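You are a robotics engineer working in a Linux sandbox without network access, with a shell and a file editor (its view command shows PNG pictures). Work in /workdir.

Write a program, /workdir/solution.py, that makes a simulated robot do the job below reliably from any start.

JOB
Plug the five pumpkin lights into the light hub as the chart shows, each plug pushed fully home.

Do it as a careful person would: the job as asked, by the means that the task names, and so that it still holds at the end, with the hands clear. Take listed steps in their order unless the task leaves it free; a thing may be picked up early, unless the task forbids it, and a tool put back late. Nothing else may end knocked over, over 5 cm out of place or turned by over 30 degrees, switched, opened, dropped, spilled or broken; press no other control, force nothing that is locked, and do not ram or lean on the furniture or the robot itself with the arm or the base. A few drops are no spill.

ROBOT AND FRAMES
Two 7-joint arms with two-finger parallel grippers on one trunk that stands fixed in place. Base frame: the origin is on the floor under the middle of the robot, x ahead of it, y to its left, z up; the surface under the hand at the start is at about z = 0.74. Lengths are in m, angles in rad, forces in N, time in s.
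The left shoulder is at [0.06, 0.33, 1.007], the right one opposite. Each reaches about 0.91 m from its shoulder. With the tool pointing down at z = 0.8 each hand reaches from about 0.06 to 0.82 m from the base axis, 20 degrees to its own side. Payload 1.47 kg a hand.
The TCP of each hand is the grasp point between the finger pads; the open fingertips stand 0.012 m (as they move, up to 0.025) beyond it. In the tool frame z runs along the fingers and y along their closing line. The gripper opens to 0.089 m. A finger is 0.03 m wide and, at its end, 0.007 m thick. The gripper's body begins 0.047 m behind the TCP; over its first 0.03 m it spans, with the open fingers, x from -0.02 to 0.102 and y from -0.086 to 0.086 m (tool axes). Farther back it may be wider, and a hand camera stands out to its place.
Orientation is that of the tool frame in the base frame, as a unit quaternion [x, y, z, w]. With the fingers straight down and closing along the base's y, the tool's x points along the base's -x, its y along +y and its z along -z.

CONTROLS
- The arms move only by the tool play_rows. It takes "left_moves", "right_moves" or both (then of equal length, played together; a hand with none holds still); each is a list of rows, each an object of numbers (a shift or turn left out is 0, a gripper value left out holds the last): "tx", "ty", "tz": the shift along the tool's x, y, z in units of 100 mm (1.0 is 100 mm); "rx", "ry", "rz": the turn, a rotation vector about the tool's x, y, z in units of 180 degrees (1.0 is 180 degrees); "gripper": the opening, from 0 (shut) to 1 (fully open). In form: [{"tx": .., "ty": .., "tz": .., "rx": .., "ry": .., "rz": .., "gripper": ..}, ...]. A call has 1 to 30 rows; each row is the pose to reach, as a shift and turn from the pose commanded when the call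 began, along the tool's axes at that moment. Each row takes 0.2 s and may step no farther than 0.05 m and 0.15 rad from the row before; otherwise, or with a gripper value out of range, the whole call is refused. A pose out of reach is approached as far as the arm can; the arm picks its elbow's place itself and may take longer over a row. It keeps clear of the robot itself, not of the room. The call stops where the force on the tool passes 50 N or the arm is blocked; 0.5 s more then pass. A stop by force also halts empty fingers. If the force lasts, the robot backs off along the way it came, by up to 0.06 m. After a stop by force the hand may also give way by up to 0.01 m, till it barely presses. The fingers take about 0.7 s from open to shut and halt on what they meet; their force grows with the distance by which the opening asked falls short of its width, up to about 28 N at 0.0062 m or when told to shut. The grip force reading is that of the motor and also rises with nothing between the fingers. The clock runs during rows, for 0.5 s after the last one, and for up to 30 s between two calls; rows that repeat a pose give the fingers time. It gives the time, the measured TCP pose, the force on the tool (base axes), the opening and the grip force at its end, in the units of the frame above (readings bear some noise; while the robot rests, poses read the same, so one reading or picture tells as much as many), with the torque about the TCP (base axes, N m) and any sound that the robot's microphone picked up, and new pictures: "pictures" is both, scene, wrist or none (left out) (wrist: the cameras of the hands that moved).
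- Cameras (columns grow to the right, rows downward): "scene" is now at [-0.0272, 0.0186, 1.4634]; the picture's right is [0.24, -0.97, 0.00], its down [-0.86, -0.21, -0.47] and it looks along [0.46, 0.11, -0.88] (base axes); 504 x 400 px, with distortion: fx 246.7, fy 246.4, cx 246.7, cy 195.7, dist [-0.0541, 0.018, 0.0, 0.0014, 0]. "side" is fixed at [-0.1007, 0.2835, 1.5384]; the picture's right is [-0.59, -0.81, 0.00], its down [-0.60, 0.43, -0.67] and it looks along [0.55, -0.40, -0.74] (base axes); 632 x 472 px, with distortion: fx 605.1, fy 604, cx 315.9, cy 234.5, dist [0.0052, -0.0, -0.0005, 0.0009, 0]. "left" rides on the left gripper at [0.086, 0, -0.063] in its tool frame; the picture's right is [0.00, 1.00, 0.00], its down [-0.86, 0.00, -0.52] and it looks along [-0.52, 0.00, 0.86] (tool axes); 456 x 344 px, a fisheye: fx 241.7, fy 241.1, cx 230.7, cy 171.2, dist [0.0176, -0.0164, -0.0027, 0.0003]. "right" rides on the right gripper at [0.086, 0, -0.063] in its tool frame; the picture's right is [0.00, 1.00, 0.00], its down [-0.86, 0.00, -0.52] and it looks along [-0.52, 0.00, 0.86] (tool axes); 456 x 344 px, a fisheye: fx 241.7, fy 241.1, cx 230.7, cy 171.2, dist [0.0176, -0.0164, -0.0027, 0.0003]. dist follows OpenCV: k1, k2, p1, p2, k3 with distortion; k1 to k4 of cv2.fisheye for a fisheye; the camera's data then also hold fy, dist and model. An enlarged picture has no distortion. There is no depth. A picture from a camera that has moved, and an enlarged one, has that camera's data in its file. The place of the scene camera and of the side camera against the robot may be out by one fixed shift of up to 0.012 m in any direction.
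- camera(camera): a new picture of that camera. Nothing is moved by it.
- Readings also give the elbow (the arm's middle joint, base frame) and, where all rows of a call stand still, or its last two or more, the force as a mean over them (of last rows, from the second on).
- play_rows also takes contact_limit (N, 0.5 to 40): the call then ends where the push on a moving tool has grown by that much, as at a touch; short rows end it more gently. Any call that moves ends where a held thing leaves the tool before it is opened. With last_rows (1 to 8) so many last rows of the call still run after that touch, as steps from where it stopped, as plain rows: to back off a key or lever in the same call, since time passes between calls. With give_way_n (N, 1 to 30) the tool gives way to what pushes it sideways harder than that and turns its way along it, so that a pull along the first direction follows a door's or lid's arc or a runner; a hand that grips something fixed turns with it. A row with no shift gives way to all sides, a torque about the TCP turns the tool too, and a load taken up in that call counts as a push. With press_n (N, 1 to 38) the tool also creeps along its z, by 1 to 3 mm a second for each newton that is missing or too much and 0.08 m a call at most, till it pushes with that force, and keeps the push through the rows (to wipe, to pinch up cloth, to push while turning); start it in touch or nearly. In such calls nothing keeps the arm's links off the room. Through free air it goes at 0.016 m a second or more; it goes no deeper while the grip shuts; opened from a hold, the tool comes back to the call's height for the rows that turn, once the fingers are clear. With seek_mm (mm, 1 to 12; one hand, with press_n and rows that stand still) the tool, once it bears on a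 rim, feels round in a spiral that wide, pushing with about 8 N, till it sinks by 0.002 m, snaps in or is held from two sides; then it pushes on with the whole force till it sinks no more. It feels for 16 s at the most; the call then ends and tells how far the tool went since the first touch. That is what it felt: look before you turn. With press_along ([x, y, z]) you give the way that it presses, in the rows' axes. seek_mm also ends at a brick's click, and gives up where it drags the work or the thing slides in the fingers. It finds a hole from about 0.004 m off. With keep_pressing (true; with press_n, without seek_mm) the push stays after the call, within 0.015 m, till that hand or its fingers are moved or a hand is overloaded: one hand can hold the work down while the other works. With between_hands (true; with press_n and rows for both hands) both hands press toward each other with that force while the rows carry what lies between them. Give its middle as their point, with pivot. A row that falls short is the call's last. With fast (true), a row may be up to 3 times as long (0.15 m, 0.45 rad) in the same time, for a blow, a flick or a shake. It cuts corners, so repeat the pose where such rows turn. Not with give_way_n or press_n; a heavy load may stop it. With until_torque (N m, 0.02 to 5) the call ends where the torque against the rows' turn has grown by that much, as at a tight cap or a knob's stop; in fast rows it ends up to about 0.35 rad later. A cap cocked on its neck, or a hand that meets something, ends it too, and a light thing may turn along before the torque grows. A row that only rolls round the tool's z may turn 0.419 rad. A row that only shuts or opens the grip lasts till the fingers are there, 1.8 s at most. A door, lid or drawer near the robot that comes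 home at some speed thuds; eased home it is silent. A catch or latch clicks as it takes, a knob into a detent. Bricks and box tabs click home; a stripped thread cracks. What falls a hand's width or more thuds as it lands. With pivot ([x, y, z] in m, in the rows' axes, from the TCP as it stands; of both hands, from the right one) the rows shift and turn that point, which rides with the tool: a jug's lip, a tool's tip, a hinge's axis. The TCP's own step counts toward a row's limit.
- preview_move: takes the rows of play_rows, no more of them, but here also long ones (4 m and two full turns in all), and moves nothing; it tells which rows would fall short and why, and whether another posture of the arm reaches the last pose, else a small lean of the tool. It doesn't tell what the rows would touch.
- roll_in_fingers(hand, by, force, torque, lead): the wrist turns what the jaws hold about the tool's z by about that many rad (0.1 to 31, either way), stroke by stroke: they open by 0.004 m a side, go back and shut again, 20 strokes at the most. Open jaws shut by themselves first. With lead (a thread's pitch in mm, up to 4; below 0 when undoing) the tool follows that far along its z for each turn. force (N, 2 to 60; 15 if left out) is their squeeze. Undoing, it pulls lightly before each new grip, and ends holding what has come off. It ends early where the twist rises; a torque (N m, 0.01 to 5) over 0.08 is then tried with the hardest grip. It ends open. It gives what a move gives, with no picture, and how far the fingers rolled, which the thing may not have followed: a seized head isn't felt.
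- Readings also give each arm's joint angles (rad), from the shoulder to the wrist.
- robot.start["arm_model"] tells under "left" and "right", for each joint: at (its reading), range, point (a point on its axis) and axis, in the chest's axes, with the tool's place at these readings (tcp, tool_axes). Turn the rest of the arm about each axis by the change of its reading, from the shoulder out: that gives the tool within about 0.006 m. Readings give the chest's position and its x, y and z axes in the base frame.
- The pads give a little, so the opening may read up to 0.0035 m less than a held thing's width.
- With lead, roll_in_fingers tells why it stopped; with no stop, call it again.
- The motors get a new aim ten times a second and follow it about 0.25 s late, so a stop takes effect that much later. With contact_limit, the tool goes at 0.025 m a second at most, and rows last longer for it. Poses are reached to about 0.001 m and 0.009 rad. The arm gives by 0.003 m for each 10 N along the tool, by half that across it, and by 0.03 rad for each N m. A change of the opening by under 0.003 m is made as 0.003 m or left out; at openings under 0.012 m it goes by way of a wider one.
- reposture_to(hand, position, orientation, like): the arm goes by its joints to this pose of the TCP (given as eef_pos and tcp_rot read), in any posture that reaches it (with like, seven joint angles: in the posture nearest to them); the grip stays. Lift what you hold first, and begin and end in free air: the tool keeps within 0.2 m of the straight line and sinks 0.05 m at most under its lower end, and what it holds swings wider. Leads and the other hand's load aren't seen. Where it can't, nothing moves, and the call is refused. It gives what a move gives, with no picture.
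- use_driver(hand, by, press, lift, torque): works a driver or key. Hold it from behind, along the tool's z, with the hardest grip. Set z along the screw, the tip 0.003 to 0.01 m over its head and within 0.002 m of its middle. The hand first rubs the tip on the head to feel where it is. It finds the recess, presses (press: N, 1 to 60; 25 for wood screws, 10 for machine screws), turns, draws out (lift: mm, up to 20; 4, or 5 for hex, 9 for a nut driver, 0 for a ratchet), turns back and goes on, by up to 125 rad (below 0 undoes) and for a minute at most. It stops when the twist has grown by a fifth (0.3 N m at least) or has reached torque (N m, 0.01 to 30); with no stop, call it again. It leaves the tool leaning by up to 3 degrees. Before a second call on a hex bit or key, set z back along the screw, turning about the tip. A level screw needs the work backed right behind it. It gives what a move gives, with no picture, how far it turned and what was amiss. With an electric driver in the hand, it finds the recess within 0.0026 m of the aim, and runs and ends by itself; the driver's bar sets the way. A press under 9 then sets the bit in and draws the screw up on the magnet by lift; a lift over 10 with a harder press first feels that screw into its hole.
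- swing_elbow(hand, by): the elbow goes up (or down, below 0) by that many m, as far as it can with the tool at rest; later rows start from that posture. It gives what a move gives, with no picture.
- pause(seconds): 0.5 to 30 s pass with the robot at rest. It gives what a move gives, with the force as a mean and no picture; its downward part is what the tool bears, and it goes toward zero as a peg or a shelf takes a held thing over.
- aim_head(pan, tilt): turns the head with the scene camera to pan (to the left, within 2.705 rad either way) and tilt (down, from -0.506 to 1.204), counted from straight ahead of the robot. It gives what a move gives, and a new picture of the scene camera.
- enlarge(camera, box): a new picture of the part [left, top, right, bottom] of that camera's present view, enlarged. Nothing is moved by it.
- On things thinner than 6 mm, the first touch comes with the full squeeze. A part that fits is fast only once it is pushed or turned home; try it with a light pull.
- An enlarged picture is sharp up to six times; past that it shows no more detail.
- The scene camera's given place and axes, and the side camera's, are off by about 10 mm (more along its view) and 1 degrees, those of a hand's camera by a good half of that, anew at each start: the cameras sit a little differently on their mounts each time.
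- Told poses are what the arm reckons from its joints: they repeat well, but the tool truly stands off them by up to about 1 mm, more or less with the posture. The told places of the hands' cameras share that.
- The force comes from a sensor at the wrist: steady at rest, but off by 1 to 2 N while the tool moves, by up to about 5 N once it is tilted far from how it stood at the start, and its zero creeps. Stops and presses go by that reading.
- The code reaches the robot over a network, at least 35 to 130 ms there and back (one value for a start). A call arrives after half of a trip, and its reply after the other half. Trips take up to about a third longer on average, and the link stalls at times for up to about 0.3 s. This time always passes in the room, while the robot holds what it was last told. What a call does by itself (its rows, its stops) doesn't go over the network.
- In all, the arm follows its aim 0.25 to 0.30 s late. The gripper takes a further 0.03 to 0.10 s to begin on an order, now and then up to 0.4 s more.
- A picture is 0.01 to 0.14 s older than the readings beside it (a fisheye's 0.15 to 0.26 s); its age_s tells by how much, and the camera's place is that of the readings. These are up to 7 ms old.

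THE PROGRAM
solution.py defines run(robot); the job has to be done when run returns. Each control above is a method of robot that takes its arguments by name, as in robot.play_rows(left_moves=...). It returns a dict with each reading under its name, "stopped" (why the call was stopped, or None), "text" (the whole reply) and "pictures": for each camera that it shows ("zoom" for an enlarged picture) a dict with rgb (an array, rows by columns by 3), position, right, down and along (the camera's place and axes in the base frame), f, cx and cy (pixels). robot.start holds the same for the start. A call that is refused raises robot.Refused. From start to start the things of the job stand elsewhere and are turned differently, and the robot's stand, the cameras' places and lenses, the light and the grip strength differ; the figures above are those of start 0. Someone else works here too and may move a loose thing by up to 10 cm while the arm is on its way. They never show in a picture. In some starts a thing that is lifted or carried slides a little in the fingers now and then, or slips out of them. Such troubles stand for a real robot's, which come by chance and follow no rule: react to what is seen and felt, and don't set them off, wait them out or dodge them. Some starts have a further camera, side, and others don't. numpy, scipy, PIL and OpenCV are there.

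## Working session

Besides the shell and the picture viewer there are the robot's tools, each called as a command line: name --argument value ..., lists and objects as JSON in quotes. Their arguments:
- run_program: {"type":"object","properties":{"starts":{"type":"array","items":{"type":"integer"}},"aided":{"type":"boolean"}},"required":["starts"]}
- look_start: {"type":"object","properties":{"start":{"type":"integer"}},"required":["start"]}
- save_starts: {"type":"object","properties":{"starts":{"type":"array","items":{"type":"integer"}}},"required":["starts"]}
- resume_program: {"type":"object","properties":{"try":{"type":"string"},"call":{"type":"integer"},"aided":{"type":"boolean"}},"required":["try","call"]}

Start 0 reads:
time_s: 0.0
left_eef_pos: [0.396, 0.2386, 1.0863]
left_tcp_rot: [0.001, 1.0, 0.0, 0.0]
left_ft_force: [0.0, 0.0, 0.0]
left_ft_torque: [0.0, 0.0, 0.0]
left_width: 0.089
left_grip_force: 0.1
left_joint angles: [1.175, -0.599, -0.653, 2.107, -0.351, 1.536, -2.52]
left_elbow: [0.0391, 0.4629, 1.2719]
right_eef_pos: [0.3812, -0.0894, 1.0695]
right_tcp_rot: [0.0, 1.0, 0.0, 0.0]
right_ft_force: [0.0, 0.0, 0.0]
right_ft_torque: [0.0, 0.0, 0.0]
right_width: 0.089
right_grip_force: 0.0
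right_joint angles: [0.794, -0.265, -0.131, 2.019, -0.035, 1.386, -2.468]
right_elbow: [0.0458, -0.3541, 1.3029]
chest position: [0.0001, -0.0, 1.007]
chest axes: [[1.0, 0.0, 0.0], [0.0, 1.0, 0.0], [0.0, 0.0, 1.0]]
head pan, tilt: [0.243, 1.082]
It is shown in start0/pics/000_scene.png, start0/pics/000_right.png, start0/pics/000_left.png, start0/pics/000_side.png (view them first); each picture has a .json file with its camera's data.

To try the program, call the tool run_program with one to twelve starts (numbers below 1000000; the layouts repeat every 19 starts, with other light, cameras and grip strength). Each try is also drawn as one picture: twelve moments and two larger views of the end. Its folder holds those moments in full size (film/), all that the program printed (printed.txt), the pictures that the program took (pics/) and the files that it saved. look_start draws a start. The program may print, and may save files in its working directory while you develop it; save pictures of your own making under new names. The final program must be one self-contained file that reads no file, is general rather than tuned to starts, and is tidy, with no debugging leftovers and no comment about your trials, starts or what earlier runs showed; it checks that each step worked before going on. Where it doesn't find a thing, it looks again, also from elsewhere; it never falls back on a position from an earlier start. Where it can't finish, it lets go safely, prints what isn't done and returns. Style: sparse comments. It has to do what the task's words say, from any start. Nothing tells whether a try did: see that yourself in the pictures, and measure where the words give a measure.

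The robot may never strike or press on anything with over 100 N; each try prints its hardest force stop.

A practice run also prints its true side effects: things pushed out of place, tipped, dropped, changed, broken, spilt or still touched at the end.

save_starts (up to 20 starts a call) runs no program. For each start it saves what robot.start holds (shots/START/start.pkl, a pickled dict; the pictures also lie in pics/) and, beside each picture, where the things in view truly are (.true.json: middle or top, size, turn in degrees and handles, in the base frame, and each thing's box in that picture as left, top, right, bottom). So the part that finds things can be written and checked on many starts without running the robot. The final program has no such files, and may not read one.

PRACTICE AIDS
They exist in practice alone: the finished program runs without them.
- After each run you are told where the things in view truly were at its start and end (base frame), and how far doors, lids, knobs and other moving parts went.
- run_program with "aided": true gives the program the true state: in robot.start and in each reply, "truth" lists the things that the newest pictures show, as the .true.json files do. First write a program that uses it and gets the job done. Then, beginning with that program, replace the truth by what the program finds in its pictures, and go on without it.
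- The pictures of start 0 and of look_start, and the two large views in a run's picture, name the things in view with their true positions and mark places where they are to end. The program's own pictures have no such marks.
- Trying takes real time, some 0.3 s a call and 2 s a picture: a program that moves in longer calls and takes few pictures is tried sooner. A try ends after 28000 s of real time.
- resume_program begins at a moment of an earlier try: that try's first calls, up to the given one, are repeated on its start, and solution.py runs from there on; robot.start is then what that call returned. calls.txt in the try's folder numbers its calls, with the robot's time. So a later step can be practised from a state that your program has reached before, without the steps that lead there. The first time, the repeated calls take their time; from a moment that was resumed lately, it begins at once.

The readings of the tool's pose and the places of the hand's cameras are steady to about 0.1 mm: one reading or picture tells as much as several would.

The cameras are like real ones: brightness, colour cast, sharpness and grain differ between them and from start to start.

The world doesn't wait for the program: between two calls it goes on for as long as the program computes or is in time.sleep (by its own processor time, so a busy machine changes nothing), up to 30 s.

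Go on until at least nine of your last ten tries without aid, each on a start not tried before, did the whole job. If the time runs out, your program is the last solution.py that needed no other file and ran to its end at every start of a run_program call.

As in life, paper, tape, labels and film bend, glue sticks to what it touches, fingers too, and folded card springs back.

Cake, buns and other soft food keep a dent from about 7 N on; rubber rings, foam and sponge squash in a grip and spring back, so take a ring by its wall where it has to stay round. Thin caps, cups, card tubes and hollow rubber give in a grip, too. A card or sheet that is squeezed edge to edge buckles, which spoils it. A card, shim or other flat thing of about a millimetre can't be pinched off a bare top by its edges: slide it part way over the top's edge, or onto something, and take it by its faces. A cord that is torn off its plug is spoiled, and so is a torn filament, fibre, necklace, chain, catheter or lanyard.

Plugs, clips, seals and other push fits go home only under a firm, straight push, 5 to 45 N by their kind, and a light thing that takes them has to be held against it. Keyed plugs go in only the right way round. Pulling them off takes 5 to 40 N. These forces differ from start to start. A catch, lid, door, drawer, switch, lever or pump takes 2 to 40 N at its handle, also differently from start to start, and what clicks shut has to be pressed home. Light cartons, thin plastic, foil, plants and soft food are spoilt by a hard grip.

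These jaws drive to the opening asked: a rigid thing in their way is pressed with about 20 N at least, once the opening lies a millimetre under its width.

```bash
cd /workdir; ls -laR . | head -50; cat start0/pics/*.json; python3 -V; nproc; free -g
```

```text
.:
total 16
drwxr-xr-x  4 agent agent 4096 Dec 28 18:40 .
drwxr-xr-x 22 root  root  4096 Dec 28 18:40 ..
drwxr-xr-x  2 agent agent 4096 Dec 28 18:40 pics
drwxr-xr-x  3 agent agent 4096 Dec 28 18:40 start0

./pics:
total 8
drwxr-xr-x 2 agent agent 4096 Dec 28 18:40 .
drwxr-xr-x 4 agent agent 4096 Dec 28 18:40 ..

./start0:
total 12
drwxr-xr-x 3 agent agent 4096 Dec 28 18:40 .
drwxr-xr-x 4 agent agent 4096 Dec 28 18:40 ..
drwxr-xr-x 2 agent agent 4096 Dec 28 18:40 pics

./start0/pics:
total 1204
drwxr-xr-x 2 agent agent   4096 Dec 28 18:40 .
drwxr-xr-x 3 agent agent   4096 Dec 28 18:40 ..
-rw-r--r-- 1 agent agent    272 Jan  1  1970 000_left.json
-rw-r--r-- 1 agent agent 228008 Jan  1  1970 000_left.png
-rw-r--r-- 1 agent agent    273 Jan  1  1970 000_right.json
-rw-r--r-- 1 agent agent 234495 Jan  1  1970 000_right.png
-rw-r--r-- 1 agent agent    273 Jan  1  1970 000_scene.json
-rw-r--r-- 1 agent agent 291555 Jan  1  1970 000_scene.png
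-rw-r--r-- 1 agent agent    276 Jan  1  1970 000_side.json
-rw-r--r-- 1 agent agent 445484 Jan  1  1970 000_side.png
{"position": [0.3092, 0.2385, 1.1497], "right": [0.0022, 1.0, 0.0024], "down": [0.8554, -0.0031, 0.5181], "along": [0.5181, 0.0009, -0.8554], "f": 241.7, "cx": 230.7, "cy": 171.2, "fy": 241.1, "dist": [0.0176, -0.0164, -0.0027, 0.0003], "model": "fisheye", "age_s": 0.173}{"position": [0.2947, -0.0891, 1.133], "right": [-0.0004, 1.0, 0.0025], "down": [0.8552, -0.0009, 0.5183], "along": [0.5183, 0.0024, -0.8552], "f": 241.7, "cx": 230.7, "cy": 171.2, "fy": 241.1, "dist": [0.0176, -0.0164, -0.0027, 0.0003], "model": "fisheye", "age_s": 0.162}{"position": [-0.0272, 0.0186, 1.4634], "right": [0.2406, -0.9706, 0.0], "down": [-0.8567, -0.2123, -0.4701], "along": [0.4563, 0.1131, -0.8826], "f": 246.7, "cx": 246.7, "cy": 195.7, "fy": 246.4, "dist": [-0.0541, 0.018, 0.0, 0.0014, 0], "model": "radial", "age_s": 0.132}{"position": [-0.1007, 0.2835, 1.5384], "right": [-0.5869, -0.8096, 0.0], "down": [-0.5979, 0.4335, -0.6742], "along": [0.5459, -0.3957, -0.7385], "f": 605.1, "cx": 315.9, "cy": 234.5, "fy": 604.0, "dist": [0.0052, -0.0, -0.0005, 0.0009, 0], "model": "radial", "age_s": 0.113}Python 3.13.15
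2
               total        used        free      shared  buff/cache   available
Mem:               3           0           3           0           0           3
Swap:              0           0           0
```

View /workdir/start0/pics/000_scene.png

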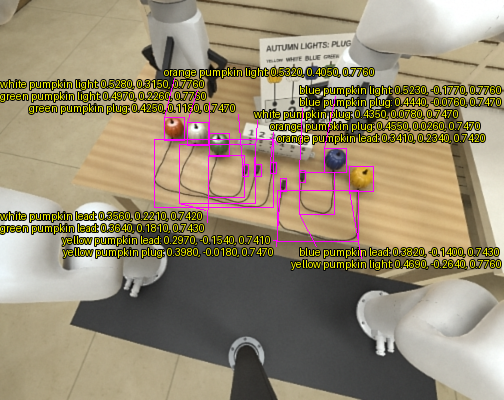

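View /workdir/start0/pics/000_right.png

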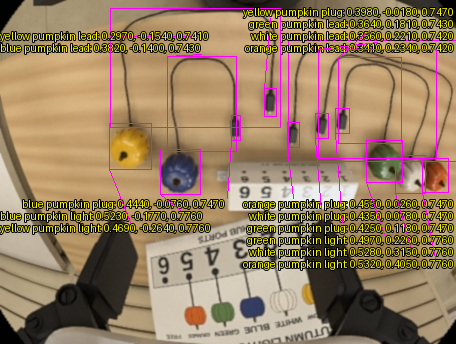

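View /workdir/start0/pics/000_left.png

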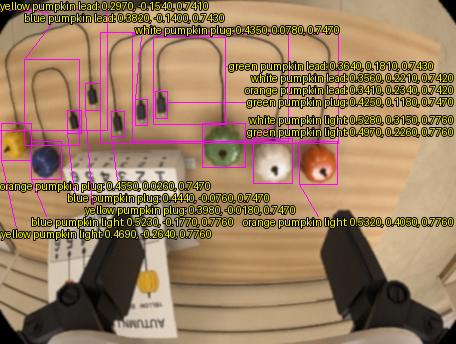

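View /workdir/start0/pics/000_side.png

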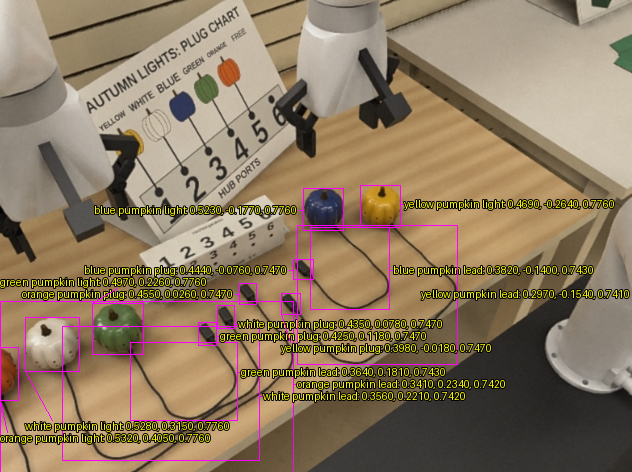

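save_starts --starts '[0,1,2,3,4,5,6,7,8,9,10,11,12,13,14,15,16,17,18]'

```text
shots/0: start.pkl, pics/000_scene.true.json, pics/000_right.true.json, pics/000_left.true.json, pics/000_side.true.json
shots/1: start.pkl, pics/000_scene.true.json, pics/000_right.true.json, pics/000_left.true.json, pics/000_side.true.json
shots/2: start.pkl, pics/000_scene.true.json, pics/000_right.true.json, pics/000_left.true.json, pics/000_side.true.json
shots/3: start.pkl, pics/000_scene.true.json, pics/000_right.true.json, pics/000_left.true.json, pics/000_side.true.json
shots/4: start.pkl, pics/000_scene.true.json, pics/000_right.true.json, pics/000_left.true.json, pics/000_side.true.json
shots/5: start.pkl, pics/000_scene.true.json, pics/000_right.true.json, pics/000_left.true.json, pics/000_side.true.json
shots/6: start.pkl, pics/000_scene.true.json, pics/000_right.true.json, pics/000_left.true.json, pics/000_side.true.json
shots/7: start.pkl, pics/000_scene.true.json, pics/000_right.true.json, pics/000_left.true.json, pics/000_side.true.json
shots/8: start.pkl, pics/000_scene.true.json, pics/000_right.true.json, pics/000_left.true.json, pics/000_side.true.json
shots/9: start.pkl, pics/000_scene.true.json, pics/000_right.true.json, pics/000_left.true.json, pics/000_side.true.json
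shots/10: start.pkl, pics/000_scene.true.json, pics/000_right.true.json, pics/000_left.true.json, pics/000_side.true.json
shots/11: start.pkl, pics/000_scene.true.json, pics/000_right.true.json, pics/000_left.true.json, pics/000_side.true.json
shots/12: start.pkl, pics/000_scene.true.json, pics/000_right.true.json, pics/000_left.true.json, pics/000_side.true.json
shots/13: start.pkl, pics/000_scene.true.json, pics/000_right.true.json, pics/000_left.true.json, pics/000_side.true.json
shots/14: start.pkl, pics/000_scene.true.json, pics/000_right.true.json, pics/000_left.true.json, pics/000_side.true.json
shots/15: start.pkl, pics/000_scene.true.json, pics/000_right.true.json, pics/000_left.true.json, pics/000_side.true.json
shots/16: start.pkl, pics/000_scene.true.json, pics/000_right.true.json, pics/000_left.true.json, pics/000_side.true.json
shots/17: start.pkl, pics/000_scene.true.json, pics/000_right.true.json, pics/000_left.true.json, pics/000_side.true.json
shots/18: start.pkl, pics/000_scene.true.json, pics/000_right.true.json, pics/000_left.true.json, pics/000_side.true.json
```

```bash
cd /workdir; ls shots/0 shots/0/pics; cat shots/0/pics/000_scene.true.json; python3 -c "
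import pickle
s=pickle.load(open('shots/0/start.pkl','rb'))
for k,v in s.items():
    if k=='pictures':
        for c,p in v.items():
            print(c,{a:(b.shape if a=='rgb' else b) for a,b in p.items()})
    else: print(k,repr(v))
"; python3 -c "import cv2,scipy,numpy,PIL;print(cv2.__version__,scipy.__version__,numpy.__version__,PIL.__version__)"; pip list 2>/dev/null
```

```text
shots/0:
pics
start.pkl

shots/0/pics:
000_left.json
000_left.png
000_left.true.json
000_right.json
000_right.png
000_right.true.json
000_scene.json
000_scene.png
000_scene.true.json
000_side.json
000_side.png
000_side.true.json
{"time_s": 0.0, "things": [{"name": "orange pumpkin lead", "centre": [0.341, 0.234, 0.742], "corners": [[0.32, 0.403, 0.742], [0.308, 0.041, 0.742], [0.433, 0.027, 0.747], [0.497, 0.405, 0.747]], "top_z": 0.748, "box": [154, 139, 273, 207]}, {"name": "orange pumpkin plug", "centre": [0.455, 0.026, 0.747], "size": [0.015, 0.015, 0.048], "yaw": -90.0, "tilt": 90, "foot_top_z": [0.74, 0.755], "box": [270, 162, 276, 173]}, {"name": "white pumpkin lead", "centre": [0.356, 0.221, 0.742], "corners": [[0.339, 0.322, 0.742], [0.308, 0.105, 0.742], [0.414, 0.08, 0.747], [0.493, 0.318, 0.747]], "top_z": 0.748, "box": [179, 144, 255, 203]}, {"name": "white pumpkin plug", "centre": [0.435, 0.078, 0.747], "size": [0.015, 0.015, 0.048], "yaw": -94.0, "tilt": 90, "foot_top_z": [0.74, 0.755], "box": [254, 164, 261, 176]}, {"name": "green pumpkin lead", "centre": [0.364, 0.181, 0.743], "corners": [[0.462, 0.225, 0.747], [0.323, 0.21, 0.742], [0.328, 0.126, 0.742], [0.403, 0.117, 0.747]], "top_z": 0.748, "box": [208, 155, 244, 197]}, {"name": "green pumpkin plug", "centre": [0.425, 0.118, 0.747], "size": [0.015, 0.015, 0.048], "yaw": -89.0, "tilt": 90, "foot_top_z": [0.74, 0.755], "box":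 [242, 164, 248, 176]}, {"name": "blue pumpkin lead", "centre": [0.382, -0.14, 0.743], "corners": [[0.423, -0.077, 0.747], [0.337, -0.093, 0.742], [0.334, -0.17, 0.742], [0.488, -0.178, 0.747]], "top_z": 0.748, "box": [299, 172, 334, 214]}, {"name": "blue pumpkin plug", "centre": [0.444, -0.076, 0.747], "size": [0.015, 0.015, 0.048], "yaw": -88.0, "tilt": 90, "foot_top_z": [0.74, 0.755], "box": [299, 170, 305, 182]}, {"name": "yellow pumpkin lead", "centre": [0.297, -0.154, 0.741], "corners": [[0.376, -0.018, 0.748], [0.253, -0.038, 0.742], [0.27, -0.26, 0.742], [0.434, -0.264, 0.747]], "top_z": 0.748, "box": [277, 190, 358, 241]}, {"name": "yellow pumpkin plug", "centre": [0.398, -0.018, 0.747], "size": [0.015, 0.015, 0.048], "yaw": -91.0, "tilt": 90, "foot_top_z": [0.74, 0.755], "box": [280, 178, 286, 191]}, {"name": "green pumpkin light", "centre": [0.497, 0.226, 0.776], "size": [0.069, 0.069, 0.072], "yaw": -89.0, "tilt": 0, "foot_top_z": [0.74, 0.812], "box": [209, 133, 229, 156]}, {"name": "blue pumpkin light", "centre": [0.523, -0.177, 0.776], "size": [0.069, 0.069, 0.072], "yaw": -88.0, "tilt": 0, "foot_top_z": [0.74, 0.812], "box": [324, 148, 346, 172]}, {"name": "white pumpkin light", "centre": [0.528, 0.315, 0.776], "size": [0.069, 0.069, 0.072], "yaw": -94.0, "tilt": 0, "foot_top_z": [0.74, 0.812], "box": [187, 122, 208, 145]}, {"name": "yellow pumpkin light", "centre": [0.469, -0.264, 0.776], "size": [0.069, 0.069, 0.072], "yaw": -91.0, "tilt": 0, "foot_top_z": [0.74, 0.812], "box": [349, 166, 373, 191]}, {"name": "orange pumpkin light", "centre": [0.532, 0.405, 0.776], "size": [0.069, 0.069, 0.072], "yaw": -90.0, "tilt": 0, "foot_top_z": [0.74, 0.812], "box": [164, 117, 184, 140]}]}stopped None
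text 'time_s: 0.0\nleft_eef_pos: [0.396, 0.2386, 1.0863]\nleft_tcp_rot: [0.001, 1.0, 0.0, 0.0]\nleft_ft_force: [0.0, 0.0, 0.0]\nleft_ft_torque: [0.0, 0.0, 0.0]\nleft_width: 0.089\nleft_grip_force: 0.1\nleft_joint angles: [1.175, -0.599, -0.653, 2.107, -0.351, 1.536, -2.52]\nleft_elbow: [0.0391, 0.4629, 1.2719]\nright_eef_pos: [0.3812, -0.0894, 1.0695]\nright_tcp_rot: [0.0, 1.0, 0.0, 0.0]\nright_ft_force: [0.0, 0.0, 0.0]\nright_ft_torque: [0.0, 0.0, 0.0]\nright_width: 0.089\nright_grip_force: 0.0\nright_joint angles: [0.794, -0.265, -0.131, 2.019, -0.035, 1.386, -2.468]\nright_elbow: [0.0458, -0.3541, 1.3029]\nchest position: [0.0001, -0.0, 1.007]\nchest axes: [[1.0, 0.0, 0.0], [0.0, 1.0, 0.0], [0.0, 0.0, 1.0]]\nhead pan, tilt: [0.243, 1.082]'
time_s 0.0
left_eef_pos [0.396, 0.2386, 1.0863]
left_tcp_rot [0.001, 1.0, 0.0, 0.0]
left_ft_force [0.0, 0.0, 0.0]
left_ft_torque [0.0, 0.0, 0.0]
left_width 0.089
left_grip_force 0.1
left_joint angles [1.175, -0.599, -0.653, 2.107, -0.351, 1.536, -2.52]
left_elbow [0.0391, 0.4629, 1.2719]
right_eef_pos [0.3812, -0.0894, 1.0695]
right_tcp_rot [0.0, 1.0, 0.0, 0.0]
right_ft_force [0.0, 0.0, 0.0]
right_ft_torque [0.0, 0.0, 0.0]
right_width 0.089
right_grip_force 0.0
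right_joint angles [0.794, -0.265, -0.131, 2.019, -0.035, 1.386, -2.468]
right_elbow [0.0458, -0.3541, 1.3029]
chest position [0.0001, -0.0, 1.007]
chest axes [[1.0, 0.0, 0.0], [0.0, 1.0, 0.0], [0.0, 0.0, 1.0]]
head pan, tilt [0.243, 1.082]
scene {'position': array([-0.0272,  0.0186,  1.4634]), 'right': array([ 0.2406, -0.9706,  0.    ]), 'down': array([-0.8567, -0.2123, -0.4701]), 'along': array([ 0.4563,  0.1131, -0.8826]), 'f': 246.7, 'cx': 246.7, 'cy': 195.7, 'fy': 246.4, 'dist': array([-0.0541,  0.018 ,  0.    ,  0.0014,  0.    ]), 'model': 'radial', 'age_s': 0.132, 'rgb': (400, 504, 3)}
right {'position': array([ 0.2947, -0.0891,  1.133 ]), 'right': array([-4.0e-04,  1.0e+00,  2.5e-03]), 'down': array([ 0.8552, -0.0009,  0.5183]), 'along': array([ 0.5183,  0.0024, -0.8552]), 'f': 241.7, 'cx': 230.7, 'cy': 171.2, 'fy': 241.1, 'dist': array([ 0.0176, -0.0164, -0.0027,  0.0003]), 'model': 'fisheye', 'age_s': 0.162, 'rgb': (344, 456, 3)}
left {'position': array([0.3092, 0.2385, 1.1497]), 'right': array([0.0022, 1.    , 0.0024]), 'down': array([ 0.8554, -0.0031,  0.5181]), 'along': array([ 0.5181,  0.0009, -0.8554]), 'f': 241.7, 'cx': 230.7, 'cy': 171.2, 'fy': 241.1, 'dist': array([ 0.0176, -0.0164, -0.0027,  0.0003]), 'model': 'fisheye', 'age_s': 0.173, 'rgb': (344, 456, 3)}
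side {'position': array([-0.1007,  0.2835,  1.5384]), 'right': array([-0.5869, -0.8096,  0.    ]), 'down': array([-0.5979,  0.4335, -0.6742]), 'along': array([ 0.5459, -0.3957, -0.7385]), 'f': 605.1, 'cx': 315.9, 'cy': 234.5, 'fy': 604.0, 'dist': array([ 0.0052, -0.    , -0.0005,  0.0009,  0.    ]), 'model': 'radial', 'age_s': 0.113, 'rgb': (472, 632, 3)}
arm_model {'left': {'at': [1.17496, -0.59935, -0.65328, 2.10591, -0.35011, 1.53537, -2.51956], 'range': [[-3.05433, 3.05433], [-2.02458, 2.05949], [-3.05433, 3.05433], [-0.05236, 3.15905], [-3.05433, 3.05433], [-1.65806, 3.10669], [-3.05433, 3.05433]], 'point': [[0.06, 0.33, 0.0], [0.06, 0.33, 0.0], [-0.0037, 0.4825, 0.2419], [0.039, 0.463, 0.2655], [0.3343, 0.283, 0.326], [0.3343, 0.283, 0.326], [0.396, 0.2385, 0.2289]], 'axis': [[0.0, 0.0, -1.0], [0.9227, 0.3855, 0.0], [0.2175, -0.5205, -0.8257], [0.5392, 0.7692, -0.3428], [-0.8107, 0.5843, 0.0358], [0.5847, 0.8113, -0.0001], [0.0003, -0.0001, 1.0]], 'slides': [False, False, False, False, False, False, False], 'tcp': [0.3959, 0.2386, 0.0791], 'tool_axes': [[-1.0, 0.0024, 0.0003], [0.0024, 1.0, 0.0001], [-0.0003, 0.0001, -1.0]]}, 'right': {'at': [0.79412, -0.26581, -0.13038, 2.01987, -0.03473, 1.38544, -2.4672], 'range': [[-3.05433, 3.05433], [-2.02458, 2.05949], [-3.05433, 3.05433], [-0.05236, 3.15905], [-3.05433, 3.05433], [-1.65806, 3.10669], [-3.05433, 3.05433]], 'point': [[0.06, -0.33, 0.0], [0.06, -0.33, 0.0], [0.006, -0.3849, 0.2827], [0.0461, -0.3539, 0.2964], [0.3218, -0.1368, 0.3094], [0.3218, -0.1368, 0.3094], [0.3812, -0.0893, 0.2124]], 'axis': [[0.0, 0.0, 1.0], [-0.7133, 0.7009, 0.0], [-0.1842, -0.1874, 0.9649], [-0.6193, 0.7845, 0.0342], [0.7676, 0.6139, -0.1842], [-0.6246, 0.7809, 0.0001], [0.0, 0.0001, -1.0]], 'slides': [False, False, False, False, False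, False, False], 'tcp': [0.3812, -0.0893, 0.0626], 'tool_axes': [[-1.0, -0.0003, 0.0], [-0.0003, 1.0, 0.0001], [0.0, 0.0001, -1.0]]}}
4.12.0 1.16.1 2.3.5 12.3.0
```

```bash
cd /workdir; mkdir -p dev; python3 -c "
import pickle,cv2,numpy as np
for name,cam,cols in (('side','side',3),('scene','scene',4),('right','right',4)):
  ims=[]
  for i in range(19):
    s=pickle.load(open(f'shots/{i}/start.pkl','rb'))
    p=s['pictures'].get(cam)
    im=cv2.resize(p['rgb'][:,:,::-1],(632,472) if cam=='side' else (504,400))
    cv2.putText(im,str(i),(5,25),0,1,(0,0,255),2)
    ims.append(im)
  n=cols*3
  for j in range(0,19,n):
    g=ims[j:j+n]
    while len(g)%cols: g.append(np.zeros_like(g[0]))
    cv2.imwrite(f'dev/m_{name}_{j}.png',np.vstack([np.hstack(g[k:k+cols]) for k in range(0,len(g),cols)]))
"; ls dev
```

```text
m_right_0.png
m_right_12.png
m_scene_0.png
m_scene_12.png
m_side_0.png
m_side_18.png
m_side_9.png
```

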